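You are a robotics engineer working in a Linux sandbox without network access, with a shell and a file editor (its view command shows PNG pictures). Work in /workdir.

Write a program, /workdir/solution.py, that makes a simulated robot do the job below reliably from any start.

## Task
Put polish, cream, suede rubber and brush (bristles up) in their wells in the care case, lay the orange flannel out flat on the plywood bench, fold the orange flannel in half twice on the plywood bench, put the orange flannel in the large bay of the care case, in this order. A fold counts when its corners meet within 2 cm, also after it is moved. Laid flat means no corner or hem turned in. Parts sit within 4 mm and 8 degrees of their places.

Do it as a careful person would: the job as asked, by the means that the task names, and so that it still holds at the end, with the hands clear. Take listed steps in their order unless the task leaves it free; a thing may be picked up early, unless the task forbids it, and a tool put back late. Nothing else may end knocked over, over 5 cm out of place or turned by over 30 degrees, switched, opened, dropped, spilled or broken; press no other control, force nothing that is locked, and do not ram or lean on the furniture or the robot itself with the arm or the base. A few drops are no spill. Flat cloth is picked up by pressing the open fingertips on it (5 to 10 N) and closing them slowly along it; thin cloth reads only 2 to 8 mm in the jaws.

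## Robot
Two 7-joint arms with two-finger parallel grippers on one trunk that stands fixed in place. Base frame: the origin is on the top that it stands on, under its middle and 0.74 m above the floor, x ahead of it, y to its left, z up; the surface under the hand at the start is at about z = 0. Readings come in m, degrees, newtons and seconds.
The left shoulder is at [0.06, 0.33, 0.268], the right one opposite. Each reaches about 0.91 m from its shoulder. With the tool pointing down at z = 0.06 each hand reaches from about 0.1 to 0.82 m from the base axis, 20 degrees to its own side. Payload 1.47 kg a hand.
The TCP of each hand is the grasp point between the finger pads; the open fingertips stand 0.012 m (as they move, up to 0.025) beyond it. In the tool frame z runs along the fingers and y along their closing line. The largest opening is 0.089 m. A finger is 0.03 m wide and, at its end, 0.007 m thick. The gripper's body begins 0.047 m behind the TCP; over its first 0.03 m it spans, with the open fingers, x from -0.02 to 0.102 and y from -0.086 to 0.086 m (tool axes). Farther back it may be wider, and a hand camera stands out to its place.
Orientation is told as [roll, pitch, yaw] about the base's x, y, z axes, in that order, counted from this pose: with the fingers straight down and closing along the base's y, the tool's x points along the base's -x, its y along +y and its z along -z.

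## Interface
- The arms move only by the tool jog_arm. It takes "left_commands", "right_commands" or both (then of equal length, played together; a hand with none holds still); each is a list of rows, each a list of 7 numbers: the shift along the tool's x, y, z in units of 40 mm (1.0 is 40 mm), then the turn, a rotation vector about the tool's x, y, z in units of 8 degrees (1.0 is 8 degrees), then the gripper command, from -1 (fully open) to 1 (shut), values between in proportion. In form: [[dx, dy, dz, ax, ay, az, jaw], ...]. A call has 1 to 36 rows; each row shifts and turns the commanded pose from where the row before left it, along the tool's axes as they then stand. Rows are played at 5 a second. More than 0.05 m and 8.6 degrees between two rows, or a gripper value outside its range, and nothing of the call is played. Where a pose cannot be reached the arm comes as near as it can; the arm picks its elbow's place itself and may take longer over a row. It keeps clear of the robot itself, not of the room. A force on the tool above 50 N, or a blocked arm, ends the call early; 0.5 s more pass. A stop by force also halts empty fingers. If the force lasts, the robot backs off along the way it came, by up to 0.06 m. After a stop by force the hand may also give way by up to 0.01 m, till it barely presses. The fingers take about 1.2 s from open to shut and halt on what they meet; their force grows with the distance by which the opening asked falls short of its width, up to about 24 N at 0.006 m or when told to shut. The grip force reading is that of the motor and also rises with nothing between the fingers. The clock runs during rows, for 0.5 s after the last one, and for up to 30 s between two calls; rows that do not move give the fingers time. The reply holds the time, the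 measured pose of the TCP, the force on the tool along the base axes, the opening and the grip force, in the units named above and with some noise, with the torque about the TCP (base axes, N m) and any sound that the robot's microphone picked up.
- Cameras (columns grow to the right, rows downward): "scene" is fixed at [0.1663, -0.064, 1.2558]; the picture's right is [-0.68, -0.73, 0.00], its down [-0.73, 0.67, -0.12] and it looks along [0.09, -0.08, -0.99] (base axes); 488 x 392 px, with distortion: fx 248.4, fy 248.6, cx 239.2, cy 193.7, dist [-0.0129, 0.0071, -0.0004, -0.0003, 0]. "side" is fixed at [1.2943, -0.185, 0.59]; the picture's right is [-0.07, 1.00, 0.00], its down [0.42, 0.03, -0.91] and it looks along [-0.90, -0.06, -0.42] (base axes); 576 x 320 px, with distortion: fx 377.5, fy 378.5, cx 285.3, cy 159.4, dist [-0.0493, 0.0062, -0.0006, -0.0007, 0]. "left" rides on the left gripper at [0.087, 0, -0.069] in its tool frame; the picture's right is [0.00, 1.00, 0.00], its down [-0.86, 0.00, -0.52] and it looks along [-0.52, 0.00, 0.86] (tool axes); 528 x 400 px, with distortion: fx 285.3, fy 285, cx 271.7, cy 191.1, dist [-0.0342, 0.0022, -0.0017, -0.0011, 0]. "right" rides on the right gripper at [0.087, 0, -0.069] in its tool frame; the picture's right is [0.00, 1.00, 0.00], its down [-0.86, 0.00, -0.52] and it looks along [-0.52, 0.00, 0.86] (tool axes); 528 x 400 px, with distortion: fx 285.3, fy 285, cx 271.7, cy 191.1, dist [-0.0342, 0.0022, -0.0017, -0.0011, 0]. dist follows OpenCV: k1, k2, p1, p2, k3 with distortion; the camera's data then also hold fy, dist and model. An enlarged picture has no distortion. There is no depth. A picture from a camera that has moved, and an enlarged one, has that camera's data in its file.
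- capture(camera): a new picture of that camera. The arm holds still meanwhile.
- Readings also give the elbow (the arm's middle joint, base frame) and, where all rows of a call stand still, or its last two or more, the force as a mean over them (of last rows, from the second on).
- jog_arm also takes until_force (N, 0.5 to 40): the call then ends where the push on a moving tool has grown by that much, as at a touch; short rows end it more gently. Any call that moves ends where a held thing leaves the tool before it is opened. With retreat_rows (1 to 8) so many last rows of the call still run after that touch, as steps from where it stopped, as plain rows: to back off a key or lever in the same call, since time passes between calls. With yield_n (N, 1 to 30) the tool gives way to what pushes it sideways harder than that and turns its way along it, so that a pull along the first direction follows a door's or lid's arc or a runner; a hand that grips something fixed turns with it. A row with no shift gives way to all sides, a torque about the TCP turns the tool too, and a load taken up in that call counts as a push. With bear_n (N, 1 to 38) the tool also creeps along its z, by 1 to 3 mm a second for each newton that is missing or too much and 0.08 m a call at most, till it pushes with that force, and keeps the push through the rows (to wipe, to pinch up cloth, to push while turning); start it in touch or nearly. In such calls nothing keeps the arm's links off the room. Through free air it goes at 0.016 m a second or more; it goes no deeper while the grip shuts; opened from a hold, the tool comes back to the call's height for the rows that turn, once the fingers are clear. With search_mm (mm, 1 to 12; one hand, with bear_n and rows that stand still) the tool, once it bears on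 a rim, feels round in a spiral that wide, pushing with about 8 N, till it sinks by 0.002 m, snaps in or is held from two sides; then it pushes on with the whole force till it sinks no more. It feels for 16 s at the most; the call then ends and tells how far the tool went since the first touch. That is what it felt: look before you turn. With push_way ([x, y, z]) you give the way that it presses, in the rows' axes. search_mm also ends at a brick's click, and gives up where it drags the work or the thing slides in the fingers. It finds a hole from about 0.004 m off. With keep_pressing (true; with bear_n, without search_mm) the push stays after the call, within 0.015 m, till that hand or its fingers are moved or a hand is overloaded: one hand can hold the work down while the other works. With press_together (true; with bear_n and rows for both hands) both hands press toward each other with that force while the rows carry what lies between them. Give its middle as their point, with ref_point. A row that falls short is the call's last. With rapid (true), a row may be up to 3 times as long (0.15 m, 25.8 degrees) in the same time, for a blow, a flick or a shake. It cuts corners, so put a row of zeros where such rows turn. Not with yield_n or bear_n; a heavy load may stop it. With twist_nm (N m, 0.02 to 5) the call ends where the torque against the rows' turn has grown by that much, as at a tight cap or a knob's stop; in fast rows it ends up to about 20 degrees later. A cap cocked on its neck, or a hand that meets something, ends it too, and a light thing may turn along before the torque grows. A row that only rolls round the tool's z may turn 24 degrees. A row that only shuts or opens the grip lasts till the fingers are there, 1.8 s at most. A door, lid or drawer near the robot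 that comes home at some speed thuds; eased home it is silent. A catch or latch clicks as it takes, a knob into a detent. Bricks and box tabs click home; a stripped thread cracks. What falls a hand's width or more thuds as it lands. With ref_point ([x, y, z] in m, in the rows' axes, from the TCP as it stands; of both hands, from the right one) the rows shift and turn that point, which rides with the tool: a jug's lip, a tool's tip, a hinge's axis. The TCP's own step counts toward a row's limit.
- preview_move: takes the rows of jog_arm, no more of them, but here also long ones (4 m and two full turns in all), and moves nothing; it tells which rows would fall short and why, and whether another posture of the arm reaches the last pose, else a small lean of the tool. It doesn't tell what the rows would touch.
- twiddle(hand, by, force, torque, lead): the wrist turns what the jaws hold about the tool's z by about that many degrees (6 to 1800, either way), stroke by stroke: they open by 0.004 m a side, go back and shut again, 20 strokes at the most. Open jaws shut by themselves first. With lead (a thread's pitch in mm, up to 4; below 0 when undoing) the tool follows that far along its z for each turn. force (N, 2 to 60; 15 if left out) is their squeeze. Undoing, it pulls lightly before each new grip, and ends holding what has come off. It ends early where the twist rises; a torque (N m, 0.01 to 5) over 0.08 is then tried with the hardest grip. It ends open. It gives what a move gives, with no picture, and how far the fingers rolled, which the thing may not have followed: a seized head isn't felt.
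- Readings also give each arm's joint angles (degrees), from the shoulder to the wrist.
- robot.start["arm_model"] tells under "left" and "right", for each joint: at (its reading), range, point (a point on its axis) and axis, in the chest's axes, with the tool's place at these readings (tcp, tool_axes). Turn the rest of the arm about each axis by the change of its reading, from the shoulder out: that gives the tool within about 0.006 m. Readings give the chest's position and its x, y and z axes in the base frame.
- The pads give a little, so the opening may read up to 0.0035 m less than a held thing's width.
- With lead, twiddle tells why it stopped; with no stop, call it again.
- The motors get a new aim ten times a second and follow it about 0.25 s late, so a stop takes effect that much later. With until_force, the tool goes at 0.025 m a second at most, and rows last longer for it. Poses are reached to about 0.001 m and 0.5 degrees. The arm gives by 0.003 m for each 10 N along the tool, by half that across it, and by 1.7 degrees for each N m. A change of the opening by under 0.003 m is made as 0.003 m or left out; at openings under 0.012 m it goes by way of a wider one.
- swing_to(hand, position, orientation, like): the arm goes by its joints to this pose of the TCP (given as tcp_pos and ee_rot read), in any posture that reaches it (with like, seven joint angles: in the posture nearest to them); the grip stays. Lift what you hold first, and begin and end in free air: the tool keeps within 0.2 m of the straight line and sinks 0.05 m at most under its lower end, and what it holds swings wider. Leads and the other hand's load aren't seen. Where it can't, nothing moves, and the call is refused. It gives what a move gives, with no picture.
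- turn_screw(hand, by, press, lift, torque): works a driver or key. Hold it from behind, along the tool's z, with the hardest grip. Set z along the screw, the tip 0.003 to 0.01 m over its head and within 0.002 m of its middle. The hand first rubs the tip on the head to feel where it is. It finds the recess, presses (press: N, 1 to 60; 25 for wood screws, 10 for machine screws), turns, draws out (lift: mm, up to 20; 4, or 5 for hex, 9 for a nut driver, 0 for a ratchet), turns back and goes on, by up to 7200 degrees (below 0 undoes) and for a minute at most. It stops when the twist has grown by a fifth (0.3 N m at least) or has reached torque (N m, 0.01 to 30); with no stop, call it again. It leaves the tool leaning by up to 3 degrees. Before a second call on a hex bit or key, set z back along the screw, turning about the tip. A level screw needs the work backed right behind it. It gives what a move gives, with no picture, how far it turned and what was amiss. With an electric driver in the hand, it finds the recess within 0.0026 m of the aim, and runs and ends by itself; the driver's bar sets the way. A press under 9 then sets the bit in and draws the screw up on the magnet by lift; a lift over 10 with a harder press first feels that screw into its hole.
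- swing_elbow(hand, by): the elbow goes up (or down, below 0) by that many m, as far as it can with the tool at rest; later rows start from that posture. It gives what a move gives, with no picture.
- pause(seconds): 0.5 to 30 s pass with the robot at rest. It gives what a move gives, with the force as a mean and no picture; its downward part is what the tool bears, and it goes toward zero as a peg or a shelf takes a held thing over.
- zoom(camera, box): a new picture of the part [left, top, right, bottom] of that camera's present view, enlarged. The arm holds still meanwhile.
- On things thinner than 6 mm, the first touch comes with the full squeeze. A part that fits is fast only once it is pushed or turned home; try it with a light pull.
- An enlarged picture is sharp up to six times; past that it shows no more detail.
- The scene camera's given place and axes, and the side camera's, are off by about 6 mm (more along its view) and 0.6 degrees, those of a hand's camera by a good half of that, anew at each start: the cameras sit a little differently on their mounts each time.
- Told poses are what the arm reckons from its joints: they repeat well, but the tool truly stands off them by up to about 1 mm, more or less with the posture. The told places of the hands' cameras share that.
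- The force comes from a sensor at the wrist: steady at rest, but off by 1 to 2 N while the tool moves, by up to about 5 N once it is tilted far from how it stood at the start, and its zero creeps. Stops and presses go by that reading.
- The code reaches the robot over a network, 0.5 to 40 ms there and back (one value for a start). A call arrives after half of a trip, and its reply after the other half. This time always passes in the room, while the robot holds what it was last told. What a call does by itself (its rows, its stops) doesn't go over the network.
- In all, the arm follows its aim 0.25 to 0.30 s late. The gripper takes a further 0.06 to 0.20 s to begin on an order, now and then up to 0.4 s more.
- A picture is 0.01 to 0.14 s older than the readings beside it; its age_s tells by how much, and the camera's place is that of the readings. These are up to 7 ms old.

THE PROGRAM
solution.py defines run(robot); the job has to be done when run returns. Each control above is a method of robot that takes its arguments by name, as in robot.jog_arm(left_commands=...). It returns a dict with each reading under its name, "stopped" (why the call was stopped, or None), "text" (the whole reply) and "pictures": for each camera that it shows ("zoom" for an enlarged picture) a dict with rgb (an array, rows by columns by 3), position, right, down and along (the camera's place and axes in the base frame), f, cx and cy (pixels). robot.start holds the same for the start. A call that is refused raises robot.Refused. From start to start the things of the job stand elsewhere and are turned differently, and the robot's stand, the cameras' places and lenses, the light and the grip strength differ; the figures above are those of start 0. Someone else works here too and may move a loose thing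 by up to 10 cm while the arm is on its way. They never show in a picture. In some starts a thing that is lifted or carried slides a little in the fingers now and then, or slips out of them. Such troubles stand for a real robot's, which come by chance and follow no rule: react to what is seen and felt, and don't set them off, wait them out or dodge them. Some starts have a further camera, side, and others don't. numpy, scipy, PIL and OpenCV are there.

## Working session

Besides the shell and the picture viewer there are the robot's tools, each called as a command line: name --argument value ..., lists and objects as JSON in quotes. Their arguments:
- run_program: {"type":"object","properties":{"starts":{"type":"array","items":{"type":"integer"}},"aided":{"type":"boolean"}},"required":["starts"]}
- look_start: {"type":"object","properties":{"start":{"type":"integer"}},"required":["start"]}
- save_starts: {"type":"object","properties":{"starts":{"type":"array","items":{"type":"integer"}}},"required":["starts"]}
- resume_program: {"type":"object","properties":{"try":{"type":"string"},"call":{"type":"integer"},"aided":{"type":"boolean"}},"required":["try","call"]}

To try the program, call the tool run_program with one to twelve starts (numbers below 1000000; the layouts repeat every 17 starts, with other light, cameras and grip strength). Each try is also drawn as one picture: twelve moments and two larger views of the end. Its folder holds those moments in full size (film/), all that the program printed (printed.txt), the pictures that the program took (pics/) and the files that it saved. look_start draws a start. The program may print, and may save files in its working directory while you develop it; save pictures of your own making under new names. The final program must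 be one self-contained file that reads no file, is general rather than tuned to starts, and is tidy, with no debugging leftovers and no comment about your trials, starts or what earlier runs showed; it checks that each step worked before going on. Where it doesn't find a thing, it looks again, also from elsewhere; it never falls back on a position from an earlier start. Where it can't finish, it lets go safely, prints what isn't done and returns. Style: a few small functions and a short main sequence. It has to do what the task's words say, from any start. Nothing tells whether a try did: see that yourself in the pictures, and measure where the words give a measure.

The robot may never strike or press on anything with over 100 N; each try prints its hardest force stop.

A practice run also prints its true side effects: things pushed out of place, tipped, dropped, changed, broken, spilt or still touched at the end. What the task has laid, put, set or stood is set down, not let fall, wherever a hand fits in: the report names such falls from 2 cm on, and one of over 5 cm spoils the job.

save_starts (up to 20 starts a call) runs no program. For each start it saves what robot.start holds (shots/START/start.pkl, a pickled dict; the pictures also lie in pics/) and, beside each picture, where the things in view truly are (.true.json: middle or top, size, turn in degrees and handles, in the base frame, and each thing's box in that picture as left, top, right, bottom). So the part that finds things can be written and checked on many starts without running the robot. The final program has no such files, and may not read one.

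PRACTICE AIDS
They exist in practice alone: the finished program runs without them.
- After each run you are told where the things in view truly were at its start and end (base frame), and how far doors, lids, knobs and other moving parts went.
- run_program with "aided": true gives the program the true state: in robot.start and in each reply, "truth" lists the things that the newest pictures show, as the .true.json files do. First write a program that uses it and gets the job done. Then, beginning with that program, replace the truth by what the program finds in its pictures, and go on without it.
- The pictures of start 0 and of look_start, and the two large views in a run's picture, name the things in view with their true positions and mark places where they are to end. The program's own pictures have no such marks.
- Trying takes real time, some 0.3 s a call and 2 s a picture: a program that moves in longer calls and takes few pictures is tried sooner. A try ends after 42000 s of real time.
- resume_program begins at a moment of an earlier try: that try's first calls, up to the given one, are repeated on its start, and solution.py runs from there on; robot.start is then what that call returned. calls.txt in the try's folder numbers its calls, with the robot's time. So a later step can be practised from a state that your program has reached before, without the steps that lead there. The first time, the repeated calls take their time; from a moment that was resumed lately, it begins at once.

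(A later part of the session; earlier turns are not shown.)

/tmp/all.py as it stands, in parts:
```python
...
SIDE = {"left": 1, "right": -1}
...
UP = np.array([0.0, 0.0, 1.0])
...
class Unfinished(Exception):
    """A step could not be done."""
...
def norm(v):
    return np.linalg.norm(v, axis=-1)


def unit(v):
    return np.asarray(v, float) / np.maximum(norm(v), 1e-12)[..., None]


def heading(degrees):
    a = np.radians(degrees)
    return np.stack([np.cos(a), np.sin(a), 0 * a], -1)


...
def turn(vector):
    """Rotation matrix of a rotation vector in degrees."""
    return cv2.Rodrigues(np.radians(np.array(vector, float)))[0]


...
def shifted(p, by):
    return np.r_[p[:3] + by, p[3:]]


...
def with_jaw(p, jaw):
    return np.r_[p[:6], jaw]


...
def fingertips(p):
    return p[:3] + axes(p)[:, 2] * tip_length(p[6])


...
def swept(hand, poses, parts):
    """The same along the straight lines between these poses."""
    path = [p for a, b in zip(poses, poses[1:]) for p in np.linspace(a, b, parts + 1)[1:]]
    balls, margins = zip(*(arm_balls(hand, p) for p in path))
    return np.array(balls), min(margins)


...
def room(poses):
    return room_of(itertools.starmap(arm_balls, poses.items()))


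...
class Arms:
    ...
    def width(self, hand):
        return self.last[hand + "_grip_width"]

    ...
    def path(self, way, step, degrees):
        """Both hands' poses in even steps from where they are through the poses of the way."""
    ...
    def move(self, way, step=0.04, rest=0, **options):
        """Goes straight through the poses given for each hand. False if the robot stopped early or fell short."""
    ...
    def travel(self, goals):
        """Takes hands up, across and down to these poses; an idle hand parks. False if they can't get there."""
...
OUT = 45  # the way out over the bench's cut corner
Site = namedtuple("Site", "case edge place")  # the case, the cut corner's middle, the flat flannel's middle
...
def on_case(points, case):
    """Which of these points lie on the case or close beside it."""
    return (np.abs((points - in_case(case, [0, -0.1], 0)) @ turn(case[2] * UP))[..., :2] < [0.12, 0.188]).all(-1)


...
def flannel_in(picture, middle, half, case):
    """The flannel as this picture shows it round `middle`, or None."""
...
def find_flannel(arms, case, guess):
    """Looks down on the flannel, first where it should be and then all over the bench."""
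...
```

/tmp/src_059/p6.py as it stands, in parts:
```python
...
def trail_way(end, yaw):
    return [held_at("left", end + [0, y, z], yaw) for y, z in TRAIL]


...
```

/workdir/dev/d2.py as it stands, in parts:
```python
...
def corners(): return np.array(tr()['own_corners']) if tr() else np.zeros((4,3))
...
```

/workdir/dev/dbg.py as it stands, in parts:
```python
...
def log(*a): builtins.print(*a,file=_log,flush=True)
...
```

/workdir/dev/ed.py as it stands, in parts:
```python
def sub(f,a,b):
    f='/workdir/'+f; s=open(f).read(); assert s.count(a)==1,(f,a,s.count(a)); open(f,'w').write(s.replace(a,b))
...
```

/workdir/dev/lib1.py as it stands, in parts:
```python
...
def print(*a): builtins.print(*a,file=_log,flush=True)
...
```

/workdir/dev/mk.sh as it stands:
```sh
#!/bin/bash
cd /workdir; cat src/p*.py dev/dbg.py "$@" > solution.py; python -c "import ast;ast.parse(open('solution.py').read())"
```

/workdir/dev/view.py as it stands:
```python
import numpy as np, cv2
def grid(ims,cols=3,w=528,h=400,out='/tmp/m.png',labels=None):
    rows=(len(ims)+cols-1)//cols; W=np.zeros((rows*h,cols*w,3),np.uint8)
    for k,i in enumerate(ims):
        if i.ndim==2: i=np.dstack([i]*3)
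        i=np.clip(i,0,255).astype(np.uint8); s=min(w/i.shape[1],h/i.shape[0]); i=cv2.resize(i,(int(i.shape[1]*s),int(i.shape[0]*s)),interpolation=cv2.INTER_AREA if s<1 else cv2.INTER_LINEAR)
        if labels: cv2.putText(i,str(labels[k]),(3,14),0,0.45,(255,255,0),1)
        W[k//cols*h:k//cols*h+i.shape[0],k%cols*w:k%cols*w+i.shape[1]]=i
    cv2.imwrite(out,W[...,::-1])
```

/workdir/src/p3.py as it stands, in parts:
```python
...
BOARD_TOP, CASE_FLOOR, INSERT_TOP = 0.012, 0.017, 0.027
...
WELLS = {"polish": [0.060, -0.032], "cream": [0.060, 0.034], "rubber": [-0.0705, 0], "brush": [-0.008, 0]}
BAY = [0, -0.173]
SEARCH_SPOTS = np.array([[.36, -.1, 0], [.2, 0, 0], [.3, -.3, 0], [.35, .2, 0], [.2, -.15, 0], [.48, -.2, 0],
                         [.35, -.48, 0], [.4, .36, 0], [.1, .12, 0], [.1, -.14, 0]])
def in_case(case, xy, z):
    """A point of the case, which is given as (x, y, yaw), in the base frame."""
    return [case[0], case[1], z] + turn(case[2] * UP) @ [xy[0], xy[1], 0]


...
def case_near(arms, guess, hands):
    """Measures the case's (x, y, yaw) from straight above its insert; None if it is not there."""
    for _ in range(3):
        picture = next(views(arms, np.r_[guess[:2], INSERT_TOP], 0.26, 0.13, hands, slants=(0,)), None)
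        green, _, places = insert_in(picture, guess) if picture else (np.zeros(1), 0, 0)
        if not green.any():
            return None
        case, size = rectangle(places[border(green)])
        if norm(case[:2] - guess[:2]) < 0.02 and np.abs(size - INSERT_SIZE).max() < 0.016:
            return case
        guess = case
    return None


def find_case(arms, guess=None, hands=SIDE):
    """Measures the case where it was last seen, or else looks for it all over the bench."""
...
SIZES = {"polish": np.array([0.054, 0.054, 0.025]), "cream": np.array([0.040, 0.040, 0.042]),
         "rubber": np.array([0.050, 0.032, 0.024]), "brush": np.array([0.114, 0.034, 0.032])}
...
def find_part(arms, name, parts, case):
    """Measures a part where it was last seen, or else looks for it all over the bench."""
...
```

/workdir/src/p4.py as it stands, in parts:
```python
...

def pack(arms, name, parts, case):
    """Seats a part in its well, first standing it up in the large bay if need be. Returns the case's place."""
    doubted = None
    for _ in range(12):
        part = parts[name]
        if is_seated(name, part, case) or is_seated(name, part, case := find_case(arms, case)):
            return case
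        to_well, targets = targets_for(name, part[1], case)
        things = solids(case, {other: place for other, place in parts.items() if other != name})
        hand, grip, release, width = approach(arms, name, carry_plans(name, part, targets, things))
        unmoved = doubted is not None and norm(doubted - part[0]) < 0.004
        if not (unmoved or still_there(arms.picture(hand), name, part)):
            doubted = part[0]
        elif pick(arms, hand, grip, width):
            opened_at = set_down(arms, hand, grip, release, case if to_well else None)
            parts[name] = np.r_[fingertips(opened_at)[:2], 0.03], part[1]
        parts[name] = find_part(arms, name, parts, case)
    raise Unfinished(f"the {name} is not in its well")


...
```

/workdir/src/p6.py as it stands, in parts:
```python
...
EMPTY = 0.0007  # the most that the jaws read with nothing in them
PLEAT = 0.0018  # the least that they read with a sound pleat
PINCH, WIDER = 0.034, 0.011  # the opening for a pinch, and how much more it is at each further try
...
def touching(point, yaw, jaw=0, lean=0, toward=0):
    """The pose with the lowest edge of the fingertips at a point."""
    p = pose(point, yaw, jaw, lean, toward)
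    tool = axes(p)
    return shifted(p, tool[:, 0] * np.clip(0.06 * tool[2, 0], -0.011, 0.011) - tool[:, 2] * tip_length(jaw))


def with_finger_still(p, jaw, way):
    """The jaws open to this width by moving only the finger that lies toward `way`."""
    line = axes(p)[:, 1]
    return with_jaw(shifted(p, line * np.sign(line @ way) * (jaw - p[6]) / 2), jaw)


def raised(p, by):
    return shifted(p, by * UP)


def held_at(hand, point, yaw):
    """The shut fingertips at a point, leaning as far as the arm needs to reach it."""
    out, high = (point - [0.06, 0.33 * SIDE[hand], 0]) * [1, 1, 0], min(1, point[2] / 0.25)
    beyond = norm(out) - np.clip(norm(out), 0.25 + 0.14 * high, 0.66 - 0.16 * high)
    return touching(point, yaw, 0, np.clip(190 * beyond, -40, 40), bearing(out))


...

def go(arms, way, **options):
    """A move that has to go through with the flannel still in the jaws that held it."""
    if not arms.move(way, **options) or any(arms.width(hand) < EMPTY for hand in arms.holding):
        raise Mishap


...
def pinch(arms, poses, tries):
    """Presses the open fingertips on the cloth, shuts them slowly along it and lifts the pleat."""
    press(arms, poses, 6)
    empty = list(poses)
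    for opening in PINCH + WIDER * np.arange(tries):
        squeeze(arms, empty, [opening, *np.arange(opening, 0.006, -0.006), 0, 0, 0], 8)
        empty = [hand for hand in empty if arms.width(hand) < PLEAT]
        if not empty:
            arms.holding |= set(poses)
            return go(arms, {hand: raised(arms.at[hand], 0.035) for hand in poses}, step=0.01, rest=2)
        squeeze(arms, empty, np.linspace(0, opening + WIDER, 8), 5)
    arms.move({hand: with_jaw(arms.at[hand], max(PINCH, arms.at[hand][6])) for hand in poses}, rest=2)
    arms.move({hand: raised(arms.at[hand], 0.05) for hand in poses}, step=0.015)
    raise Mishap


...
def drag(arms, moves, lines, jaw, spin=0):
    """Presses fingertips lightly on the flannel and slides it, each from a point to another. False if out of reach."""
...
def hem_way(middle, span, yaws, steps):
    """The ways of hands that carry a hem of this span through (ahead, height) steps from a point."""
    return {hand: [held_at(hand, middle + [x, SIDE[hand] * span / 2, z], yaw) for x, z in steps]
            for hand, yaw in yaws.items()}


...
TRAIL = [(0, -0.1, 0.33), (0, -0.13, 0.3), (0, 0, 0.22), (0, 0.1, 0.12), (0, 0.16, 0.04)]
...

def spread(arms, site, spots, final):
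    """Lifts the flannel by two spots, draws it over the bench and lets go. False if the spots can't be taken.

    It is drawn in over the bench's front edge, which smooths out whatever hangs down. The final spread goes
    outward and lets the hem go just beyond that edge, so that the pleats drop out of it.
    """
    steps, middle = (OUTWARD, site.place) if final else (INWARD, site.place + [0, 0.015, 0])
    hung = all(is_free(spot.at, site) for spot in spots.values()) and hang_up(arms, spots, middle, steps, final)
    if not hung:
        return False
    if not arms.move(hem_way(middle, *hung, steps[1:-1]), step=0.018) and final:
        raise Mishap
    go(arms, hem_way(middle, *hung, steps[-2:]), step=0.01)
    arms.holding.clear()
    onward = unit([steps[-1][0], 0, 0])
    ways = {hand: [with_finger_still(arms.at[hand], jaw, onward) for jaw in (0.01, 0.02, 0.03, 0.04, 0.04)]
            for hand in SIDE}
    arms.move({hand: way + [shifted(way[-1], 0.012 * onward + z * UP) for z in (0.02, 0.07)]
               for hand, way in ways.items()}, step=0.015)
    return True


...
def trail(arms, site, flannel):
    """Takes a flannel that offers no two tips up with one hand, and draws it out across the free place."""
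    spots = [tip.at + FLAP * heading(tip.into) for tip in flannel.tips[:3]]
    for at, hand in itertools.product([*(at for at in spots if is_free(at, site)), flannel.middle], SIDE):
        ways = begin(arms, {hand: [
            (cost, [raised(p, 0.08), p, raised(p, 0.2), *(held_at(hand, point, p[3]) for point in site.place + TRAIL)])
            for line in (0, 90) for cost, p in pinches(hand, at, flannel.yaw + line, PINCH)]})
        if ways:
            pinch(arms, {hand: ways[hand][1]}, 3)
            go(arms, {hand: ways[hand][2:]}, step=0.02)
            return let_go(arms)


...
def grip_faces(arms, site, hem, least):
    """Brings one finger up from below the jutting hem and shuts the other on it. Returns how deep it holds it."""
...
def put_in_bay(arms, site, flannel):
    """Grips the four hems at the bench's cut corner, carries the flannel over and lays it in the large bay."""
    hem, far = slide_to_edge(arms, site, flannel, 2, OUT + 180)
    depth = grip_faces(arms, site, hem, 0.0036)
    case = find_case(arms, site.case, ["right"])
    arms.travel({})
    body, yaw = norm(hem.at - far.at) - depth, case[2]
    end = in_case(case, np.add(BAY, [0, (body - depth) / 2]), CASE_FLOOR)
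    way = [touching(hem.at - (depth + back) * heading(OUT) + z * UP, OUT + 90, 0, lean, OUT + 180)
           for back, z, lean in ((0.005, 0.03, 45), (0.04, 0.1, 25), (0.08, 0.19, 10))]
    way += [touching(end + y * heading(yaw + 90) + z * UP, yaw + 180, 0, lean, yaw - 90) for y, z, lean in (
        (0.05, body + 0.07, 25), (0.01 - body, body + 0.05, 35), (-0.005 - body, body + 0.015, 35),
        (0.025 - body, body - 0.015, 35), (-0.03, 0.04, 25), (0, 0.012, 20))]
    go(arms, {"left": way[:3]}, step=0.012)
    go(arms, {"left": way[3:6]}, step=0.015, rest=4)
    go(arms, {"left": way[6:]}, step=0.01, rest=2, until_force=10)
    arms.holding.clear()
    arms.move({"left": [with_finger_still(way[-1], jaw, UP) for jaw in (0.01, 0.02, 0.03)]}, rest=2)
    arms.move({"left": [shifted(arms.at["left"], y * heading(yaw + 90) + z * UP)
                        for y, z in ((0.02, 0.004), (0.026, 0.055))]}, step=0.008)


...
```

```bash
cd /workdir; cat runs/068_start66/log.txt | cut -c1-300
```

```text
start 0 [  0.5842   0.3736   0.1085 270.1   ] [  0.5815   0.0836   0.1097 -89.7293] [0.0029, 0.0004] [[0.677, 0.294, -0.131], [0.596, 0.375, 0.073], [0.634, 0.378, -0.173], [0.535, 0.278, -0.273]] [0.588, 0.333, -0.089]
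(0.1, 0.055) 494.9 [  0.4901   0.3747   0.0798 270.1   ] [  0.4897   0.0807   0.0799 -89.8   ] [0.0029, 0.0004] [[0.546, 0.44, -0.164], [0.502, 0.376, 0.045], [0.52, 0.385, -0.205], [0.474, 0.43, -0.317]] [0.509, 0.411, -0.124]
(0, 0.048) 497.8 [  0.3898   0.3745   0.0729 270.1   ] [  0.3894   0.0792   0.0726 -89.8   ] [0.0029, 0.0004] [[0.555, 0.454, -0.086], [0.404, 0.376, 0.041], [0.487, 0.47, -0.167], [0.465, 0.458, -0.279]] [0.459, 0.442, -0.087]
(-0.1, 0.04) 500.5 [  0.2936   0.3727   0.0649 270.0119] [  0.2907   0.0794   0.0646 -89.3   ] [0.0029, 0.0004] [[0.499, 0.425, -0.046], [0.303, 0.373, 0.031], [0.333, 0.493, -0.187], [0.41, 0.462, -0.266]] [0.352, 0.456, -0.085]
let go 506.3 [  0.2933   0.3727   0.0807 270.1171] [  0.2907   0.0797   0.0801 -89.5002] [0.0376, 0.0352] [[0.466, 0.457, -0.725], [0.325, 0.492, -0.739], [0.273, 0.502, -0.739], [0.268, 0.413, -0.725]] [0.298, 0.464, -0.723]
parked 513.5 [  0.4207   0.4801   0.2199 180.1   ] [   0.2699   -0.6905    0.1997 -220.0998] [0.0376, 0.0352] [[0.466, 0.457, -0.725], [0.325, 0.492, -0.739], [0.273, 0.502, -0.739], [0.268, 0.413, -0.725]] [0.298, 0.464, -0.723]
```

```bash
cd /workdir; cat > dev/w.py <<'E'
import glob,re,collections,sys
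S=collections.defaultdict(lambda:[0,0,0]); L=[]
for f in sorted(sum([glob.glob('/workdir/runs/%s_start*/log.txt'%r) for r in sys.argv[1:]],[])):
    t=open(f).read()
    for blk in re.split(r'\n#\d+ ',t)[1:]:
        m=re.search(r'   pinch (\S*) .*\[([\d.]+), ([\d.]+)\]',blk)
        if not m: continue
        lost=re.search(r'row (\d+) \((\w+) hand\): the held thing',blk); sp=re.search(r'sp (\S+)',blk); mh=re.search(r'MISHAP.*',blk)
        for h,w in zip(('left','right'),m.groups()[1:]):
            w=float(w); k=min(4.0,round(w*5)/5); S[k][0]+=1
            if lost and lost.group(2)==h:
                early='hang_up' in (mh.group(0) if mh else ''); S[k][1 if early else 2]+=1; L.append((f[14:-8],m.group(1),h,w,lost.group(1),sp and sp.group(1),'early' if early else 'late',mh and mh.group(0)[-18:]))
for k in sorted(S): print(k,S[k])
for l in L: print(*l)
E
python dev/w.py '05[5-9]' '06[0-6]'
```

```text
1.6 [12, 1, 5]
1.8 [1, 0, 1]
2.0 [118, 2, 4]
2.2 [7, 0, 1]
2.4 [386, 0, 1]
2.6 [30, 0, 0]
2.8 [328, 0, 0]
3.0 [13, 0, 0]
3.2 [48, 0, 0]
3.6 [23, 0, 0]
3.8 [6, 0, 0]
4.0 [46, 1, 0]
060_start4 F7-d1 right 1.6 22 139>175 late 1097 [0.0032, 0.0]
060_start5 a5-F11 right 1.6 11 None early 7 [0.0032, 0.0003]
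061_start0 b8-c0 left 2.0 3 198>240 late None
062_start41 b1-c1 right 2.1 8 242>272 late 1104 [0.0023, 0.0]
064_start12 F1-d0< right 1.7 36 134>152 late 1103 [0.0024, 0.0]
064_start12 d2-c1 left 2.4 9 None late None
064_start5 F0-d2> right 1.6 9 133>139 late 1103 [0.0026, 0.0]
064_start8 F0-a0< right 2.0 9 171>195 late None
065_start58 a6-F1 left 1.8 30 161>179 late 3 [0.0003, 0.0021]
065_start58 F1-F8</0/45 right 2.1 28 97>97 late 1103 [0.0024, 0.0]
065_start58 F1-d1/0/45 right 2.1 3 None early 1103 [0.0024, 0.0]
065_start62 F1-c0< right 2.2 30 153>171 late 1103 [0.0015, 0.0]
066_start58 b1-c0</45/45 left 2.1 3 None early 5 [0.0007, 0.0024]
066_start66 b7-F17 right 1.6 28 198>294 late 5 [0.0029, 0.0004]
066_start72 d1-F1</0/45 left 6.8 5 None early 1105 [0.0, 0.0029]
066_start77 a0-b1/0/45 right 1.6 12 None late 1105 [0.0024, 0.0]
```

```bash
cd /workdir; cat dev/off.py dev/ed.py; ls shots | tr '\n' ' '; cat > dev/n1.py <<'E'
exec(open('/workdir/dev/off.py').read())
import glob,pickle,json,re
seen={}
for d in sorted(glob.glob('/workdir/runs/06[256]_start*')):
    n=int(d.split('start')[1]); l=n%17
    if l in seen or not glob.glob(d+'/top_00f.pkl'): continue
    pic,t,mid=pickle.load(open(d+'/top_00f.pkl','rb')); txt=open(d+'/log.txt').read()
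    case=np.array([float(x) for x in re.search(r'site \[([^\]]*)\]',txt).group(1).split()])
    f=flannel_in(pic,mid,0.3,case); out=[]
    for name in WELLS:
        m=re.search(r"\('%s', \(\[([^\]]*)\], (\d+)"%name,txt); p=np.array(eval(m.group(1)))
        out.append('%s %s t%s %.0f'%(name[:3],p.round(2).tolist(),m.group(2),1000*(norm((f.outline-p)[:,:2]).min()-SIZES[name][0]/2)))
    seen[l]=(n,f.middle[:2].round(2).tolist(),*out)
for l in sorted(seen): print(l,*seen[l])
E
python dev/n1.py
```

```text
import os,sys,pickle,glob,json,time
sys.path.insert(0,'/workdir/dev')
from view import grid
for _f in sorted(glob.glob('/workdir/src/p*.py')): exec(open(_f).read())
np.set_printoptions(precision=3, suppress=True, linewidth=200)
def loadpic(f):
    j=json.load(open(f[:-4]+'.json')); p={k:(np.array(v) if isinstance(v,list) else v) for k,v in j.items()}; p['rgb']=cv2.imread(f)[...,::-1].copy(); p['cast']=np.zeros(3); return p
def sub(f,a,b):
    f='/workdir/'+f; s=open(f).read(); assert s.count(a)==1,(f,a,s.count(a)); open(f,'w').write(s.replace(a,b))
def between(f,a,b,new):
    f='/workdir/'+f; s=open(f).read(); i=s.index(a); j=s.index(b,i+1) if b else len(s); open(f,'w').write(s[:i]+new+s[j:])
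0 1 10 11 12 13 14 15 16 2 3 4 5 6 7 8 9 0 34 [0.35, 0.22] pol [0.27, -0.32, 0.02] t0 405 cre [0.28, 0.07, 0.02] t92 31 rub [0.29, -0.06, 0.02] t0 150 bru [0.25, -0.17, 0.03] t0 237
1 35 [0.28, 0.14] pol [0.22, -0.36, 0.02] t0 374 cre [0.13, -0.11, 0.02] t0 151 rub [0.15, 0.0, 0.01] t0 53 bru [0.15, -0.21, 0.03] t12 205
2 36 [0.27, 0.14] pol [0.22, -0.32, 0.02] t0 334 cre [0.21, 0.08, 0.02] t91 -18 rub [0.13, -0.07, 0.01] t0 135 bru [0.22, -0.2, 0.03] t0 186
3 37 [0.32, 0.16] pol [0.22, -0.32, 0.02] t0 365 cre [0.25, 0.05, 0.02] t0 6 rub [0.21, -0.02, 0.02] t0 84 bru [0.22, -0.2, 0.03] t0 216
4 38 [0.32, 0.14] pol [0.22, -0.32, 0.02] t0 341 cre [0.15, 0.05, 0.02] t0 83 rub [0.16, -0.04, 0.02] t19 125 bru [0.22, -0.2, 0.03] t0 195
5 56 [0.25, 0.12] pol [0.22, -0.31, 0.02] t0 316 cre [0.19, -0.0, 0.03] t0 13 rub [0.15, -0.08, 0.02] t16 86 bru [0.22, -0.2, 0.03] t0 167
6 57 [0.28, 0.17] pol [0.22, -0.32, 0.02] t0 366 cre [0.14, 0.02, 0.02] t0 78 rub [0.14, -0.06, 0.02] t90 136 bru [0.22, -0.2, 0.03] t0 216
7 41 [0.42, 0.13] pol [0.27, -0.36, 0.02] t0 382 cre [0.17, -0.13, 0.02] t94 224 rub [0.24, 0.03, 0.01] t0 70 bru [0.27, -0.24, 0.03] t0 237
8 59 [0.32, 0.15] pol [0.22, -0.32, 0.02] t0 340 cre [0.2, -0.04, 0.03] t0 86 rub [0.16, -0.12, 0.02] t20 172 bru [0.22, -0.2, 0.03] t0 190
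9 43 [0.33, 0.2] pol [0.22, -0.32, 0.02] t0 393 cre [0.2, 0.06, 0.02] t0 83 rub [0.29, 0.06, 0.01] t0 15 bru [0.22, -0.2, 0.03] t0 247
10 61 [0.32, 0.19] pol [0.22, -0.32, 0.02] t0 370 cre [0.21, 0.08, 0.02] t89 29 rub [0.15, -0.12, 0.02] t18 220 bru [0.22, -0.2, 0.03] t0 225
11 45 [0.38, 0.18] pol [0.22, -0.32, 0.02] t0 388 cre [0.13, -0.11, 0.02] t0 256 rub [0.12, -0.02, 0.01] t0 195 bru [0.22, -0.2, 0.03] t0 245
12 46 [0.29, 0.13] pol [0.22, -0.32, 0.02] t0 327 cre [0.15, -0.03, 0.02] t21 76 rub [0.14, 0.04, 0.01] t0 38 bru [0.2, -0.16, 0.03] t0 146
13 64 [0.29, 0.13] pol [0.22, -0.32, 0.02] t0 322 cre [0.17, 0.05, 0.02] t0 24 rub [0.18, -0.08, 0.02] t0 110 bru [0.15, -0.15, 0.02] t11 152
14 48 [0.25, 0.19] pol [0.22, -0.32, 0.02] t0 370 cre [0.2, -0.02, 0.03] t0 81 rub [0.24, 0.07, 0.01] t123 1 bru [0.22, -0.15, 0.03] t0 172
15 49 [0.31, 0.21] pol [0.22, -0.32, 0.02] t0 401 cre [0.18, 0.07, 0.02] t0 81 rub [0.16, -0.06, 0.02] t21 187 bru [0.22, -0.2, 0.03] t0 253
16 50 [0.31, 0.22] pol [0.27, -0.32, 0.02] t0 423 cre [0.19, -0.05, 0.02] t0 205 rub [0.33, 0.07, 0.01] t0 33 bru [0.21, -0.17, 0.03] t13 266
```

```bash
cd /workdir; python - <<'E'
import sys; sys.path.insert(0,'dev')
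from ed import *
sub('src/p4.py','''def pack(arms, name, parts, case):''','''def slide_flannel_off(arms, name, middle, case):
    """Slides the flannel away if it lies so close to a part that the jaws would take it along. True if it did."""
    flannel = find_flannel(arms, case, in_case(case, BESIDE_CASE, 0))
    gaps = norm((flannel.outline - middle)[:, :2]) - SIZES[name][0] / 2
    nearest = flannel.outline[gaps.argmin()] * [1, 1, 0]
    ends = nearest + np.outer([0.04, 0.09], unit(flannel.middle - nearest))
    return gaps.min() < 0.018 and any(drag(arms, {hand: ends}, [0, 90], 0.01) for hand in SIDE)


def pack(arms, name, parts, case):''')
sub('src/p4.py','''            return case
        to_well,''','''            return case
        if not on_case(part[0], case) and slide_flannel_off(arms, name, part[0], case):
            parts[name] = find_part(arms, name, parts, case)
            continue
        to_well,''')
sub('src/p3.py','''BAY = [0, -0.173]
''','''BAY, BESIDE_CASE = [0, -0.173], [-0.085, 0.235]
''')
sub('src/p6.py','PLEAT = 0.0018 ','PLEAT = 0.00185 ')
sub('src/p6.py','''        if not empty:
            arms.holding |= set(poses)
            return go(arms, {hand: raised(arms.at[hand], 0.035) for hand in poses}, step=0.01, rest=2)
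''','''        if not empty:
            arms.holding |= set(poses)
            return go(arms, {hand: raised(arms.at[hand], 0.035) for hand in poses}, PLEAT, step=0.01, rest=2)
''')
sub('src/p6.py','''def go(arms, way, **options):
    """A move that has to go through with the flannel still in the jaws that held it."""
    if not arms.move(way, **options) or any(arms.width(hand) < EMPTY for hand in arms.holding):''','''def go(arms, way, least=EMPTY, **options):
    """A move that has to go through with the flannel still in the jaws that held it."""
    if not arms.move(way, **options) or any(arms.width(hand) < least for hand in arms.holding):''')
E
grep -n "steps\[1:-1\]" -B3 -A4 src/p6.py; grep -h "MISHAP" runs/06[0-6]*/log.txt | sed 's/:[0-9]*//g; s/t[0-9]* //; s/ \[.*//' | sort | uniq -c; grep -h "STOP" runs/06[0-6]*/log.txt | sed 's/.*stopped in row [0-9]*//' | cut -c1-70 | sort | uniq -c
```

```text
252-    hung = all(is_free(spot.at, site) for spot in spots.values()) and hang_up(arms, spots, middle, steps, final)
253-    if not hung:
254-        return False
255:    if not arms.move(hem_way(middle, *hung, steps[1:-1]), step=0.018) and final:
256-        raise Mishap
257-    go(arms, hem_way(middle, *hung, steps[-2:]), step=0.01)
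258-    arms.holding.clear()
259-    onward = unit([steps[-1][0], 0, 0])
     12   MISHAP flatten><genexpr>>spread>spread>go
      2   MISHAP flatten><genexpr>>spread>spread>hang_up>go
      2   MISHAP flatten><genexpr>>spread>spread>hang_up>pinch>pinch
     11   MISHAP flatten><genexpr>>spread>spread>hang_up>pinch>pinch>go
      2   MISHAP flatten><genexpr>>spread>spread>hang_up>stretch>stretch>go
      1   MISHAP flatten>trail>trail>go
      3   MISHAP fold_again>slide_to_edge
      2   MISHAP put_in_bay>slide_to_edge
      1   STOP t 736.1 stopped (left hand): the force on the tool passed its l
      1  (left hand): the force on the tool passed its limit at 59 N (the read
     25  (left hand): the held thing left the tool; the commanded pose is now 
     28  (right hand): the held thing left the tool; the commanded pose is now
```

```bash
cd /workdir; python - <<'E'
import sys; sys.path.insert(0,'dev')
from ed import *
sub('src/p6.py','''    if not arms.move(hem_way(middle, *hung, steps[1:-1]), step=0.018) and final:
        raise Mishap
    go(arms, hem_way(middle, *hung, steps[-2:]), step=0.01)
''','''    if not arms.move(hem_way(middle, *hung, steps[1:-1]), step=0.018) or min(map(arms.width, SIDE)) < EMPTY:
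        arms.move(hem_way(middle, *hung, steps[:1]), step=0.02)
        bring_in(arms, site)
        raise Mishap
    go(arms, hem_way(middle, *hung, steps[-2:]), step=0.01)
''')
sub('src/p6.py','''def spread(arms, site, spots, final):''','''def trail_way(hand, site, yaw):
    return [held_at(hand, point, yaw) for point in site.place + TRAIL]


def bring_in(arms, site):
    """The hand that still has the flannel draws it on to the free place, where it can't slide off the bench."""
    hand = max(SIDE, key=arms.width)
    arms.holding = {hand}
    arms.move({other: with_jaw(arms.at[other], PINCH) for other in SIDE if other != hand})
    arms.travel({})
    arms.move({hand: trail_way(hand, site, arms.at[hand][3])}, step=0.02)


def spread(arms, site, spots, final):''')
sub('src/p6.py','''raised(p, 0.2), *(held_at(hand, point, p[3]) for point in site.place + TRAIL)])''','''raised(p, 0.2), *trail_way(hand, site, p[3])])''')
E
cat > /tmp/a.py <<'E'
exec(open('/workdir/dev/off.py').read())
for place in ([0.387,0.208,0],[0.437,0.208,0],[0.387,0.158,0],[0.437,0.158,0]):
    site=Site(0,0,np.array(place))
    for hand in SIDE:
        print(place,hand,[(y,round(1000*room({hand:held_at(hand,site.place+[0.22,0.015+0.1*SIDE[hand],0.35],y*SIDE[hand])})),round(1000*swept(hand,trail_way(hand,site,y*SIDE[hand]),2)[1])) for y in (0,45,90,135,180,225,270,315)])
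E
python /tmp/a.py
```

```text
[0.387, 0.208, 0] left [(0, -23, -37), (45, 66, 31), (90, 88, 31), (135, 90, 31), (180, 87, 30), (225, 90, 31), (270, 88, 31), (315, 63, -9)]
[0.387, 0.208, 0] right [(0, 44, 30), (45, 42, 29), (90, 44, 32), (135, 45, 32), (180, 44, 30), (225, 42, 29), (270, 44, 25), (315, -14, -63)]
[0.437, 0.208, 0] left [(0, -23, -36), (45, 65, 40), (90, 90, 40), (135, 94, 40), (180, 91, 40), (225, 94, 40), (270, 90, 40), (315, 63, -2)]
[0.437, 0.208, 0] right [(0, 48, 21), (45, 49, 19), (90, 51, 22), (135, 53, 23), (180, 52, 21), (225, 49, 19), (270, 51, 22), (315, -9, -56)]
[0.387, 0.158, 0] left [(0, -12, -20), (45, 77, 34), (90, 88, 34), (135, 90, 34), (180, 87, 34), (225, 90, 34), (270, 88, 34), (315, 53, -19)]
[0.387, 0.158, 0] right [(0, 47, 48), (45, 59, 47), (90, 61, 50), (135, 62, 50), (180, 61, 48), (225, 59, 47), (270, 61, 28), (315, -7, -60)]
[0.437, 0.158, 0] left [(0, -13, -20), (45, 75, 40), (90, 91, 40), (135, 93, 40), (180, 91, 40), (225, 94, 40), (270, 91, 40), (315, 53, -11)]
[0.437, 0.158, 0] right [(0, 42, 39), (45, 44, 37), (90, 45, 40), (135, 47, 41), (180, 46, 39), (225, 44, 37), (270, 45, 35), (315, -3, -53)]
```

```bash
cd /workdir; python - <<'E'
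import sys; sys.path.insert(0,'dev')
from ed import *
sub('src/p6.py','''    depth = grip_faces(arms, site, hem, 0.0036)
    case = find_case(arms, site.case, ["right"])
    arms.travel({})
    body, yaw = norm(hem.at - far.at) - depth, case[2]
    end = in_case(case, np.add(BAY, [0, (body - depth) / 2]), CASE_FLOOR)
''','''    length, hem = norm(hem.at - far.at), hem._replace(at=hem.at + NEAR_CORNERS * heading(hem.into - 90))
    depth = grip_faces(arms, site, hem, 0.0036)
    case = find_case(arms, site.case, ["right"])
    arms.travel({})
    body, yaw = length - depth, case[2]
    end = in_case(case, np.add(BAY, [NEAR_CORNERS, (body - depth) / 2]), CASE_FLOOR)
''')
sub('src/p6.py','''CREEP = ''','''NEAR_CORNERS = 0.035  # the same for the square's four hems
CREEP = ''')
E
cat > dev/b2.py <<'E'
TMAX=1750
CY=[0]; _pib=put_in_bay; ORD=[None]
def layers(tag,arms,ref=None,yaw=45,shot=True):
    if shot: arms.robot.capture(camera='left')
    C=corners()
    if ORD[0] is None: ORD[0]=np.argsort(C[:,2])
    C=C[ORD[0]]; L=(C-C[0])@turn(yaw*UP)*1000; R=(C[0]-(C[0] if ref is None else ref))@turn(yaw*UP)*1000
    log('   L',tag,'o',L[1:,0].round().astype(int).tolist(),'s',L[1:,1].round().astype(int).tolist(),'z',L[1:,2].round().astype(int).tolist(),'c0',R.round().astype(int).tolist())
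def put_in_bay(arms,site,flannel):
    k=int(abs(arms.robot.start['right_tcp_pos'][0])*1e4)
    layers('folded',arms,None,225,False)
    way0=OUT+180
    while CY[0]<3:
        a=[0.02,0.035,0.05][(k+CY[0])%3]; CY[0]+=1; log('CYCLE',a)
        hem, far = slide_to_edge(arms, site, flannel, 2, way0); way0=OUT
        layers('before',arms,shot=False)
        length, hem = norm(hem.at - far.at), hem._replace(at=hem.at + a * heading(hem.into - 90))
        depth = grip_faces(arms, site, hem, 0.003)
        body, yaw = length - depth, -45
        end = site.edge - 0.06*heading(OUT) + a*heading(-45)
        way = [touching(hem.at - (depth + back) * heading(OUT) + z * UP, OUT + 90, 0, lean, OUT + 180)
           for back, z, lean in ((0.005, 0.03, 45), (0.04, 0.1, 25), (0.08, 0.19, 10))]
        way += [touching(end + y * heading(yaw + 90) + z * UP, yaw + 180, 0, lean, yaw - 90) for y, z, lean in (
          (-0.05, body + 0.07, 25), (0.01 - body, body + 0.05, 35), (-0.005 - body, body + 0.015, 35),
          (0.025 - body, body - 0.015, 35), (-0.03, 0.04, 25), (0, 0.012, 20))]
        go(arms, {"left": way[:3]}, step=0.012)
        go(arms, {"left": way[3:6]}, step=0.015, rest=4); layers('hang',arms,fingertips(arms.at['left']))
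        go(arms, {"left": way[6:8]}, step=0.01, until_force=10); layers('low',arms,fingertips(arms.at['left']))
        go(arms, {"left": way[8:]}, step=0.01, rest=2, until_force=10); layers('down',arms,fingertips(arms.at['left']))
        arms.holding.clear()
        arms.move({"left": [with_finger_still(way[-1], jaw, UP) for jaw in (0.01, 0.02, 0.03)]}, rest=2)
        arms.move({"left": [shifted(arms.at["left"], y * heading(yaw + 90) + z * UP)
                        for y, z in ((0.02, 0.004), (0.026, 0.055))]}, step=0.008)
        flannel=find_flannel(arms,site.case,site.edge-0.12*heading(OUT)); layers('after',arms,shot=False)
    log('CYCLE bay'); global _ste_way; _ste_way=way0
    try: _pib(arms,site,flannel)
    finally: _ste_way=None
    layers('after',arms,None,90)
_ste=slide_to_edge; _ste_way=None
def slide_to_edge(arms,site,flannel,folds,way):
    r=_ste(arms,site,flannel,folds,way if _ste_way is None else _ste_way)
    if _ste_way is not None: layers('before',arms,shot=False)
    return r
_fl2=flatten
def flatten(*a):
    if CY[0]: raise Unfinished('spoilt')
    return _fl2(*a)
E
dev/mk.sh dev/d2.py dev/b2.py; nproc
```

```text
2
```

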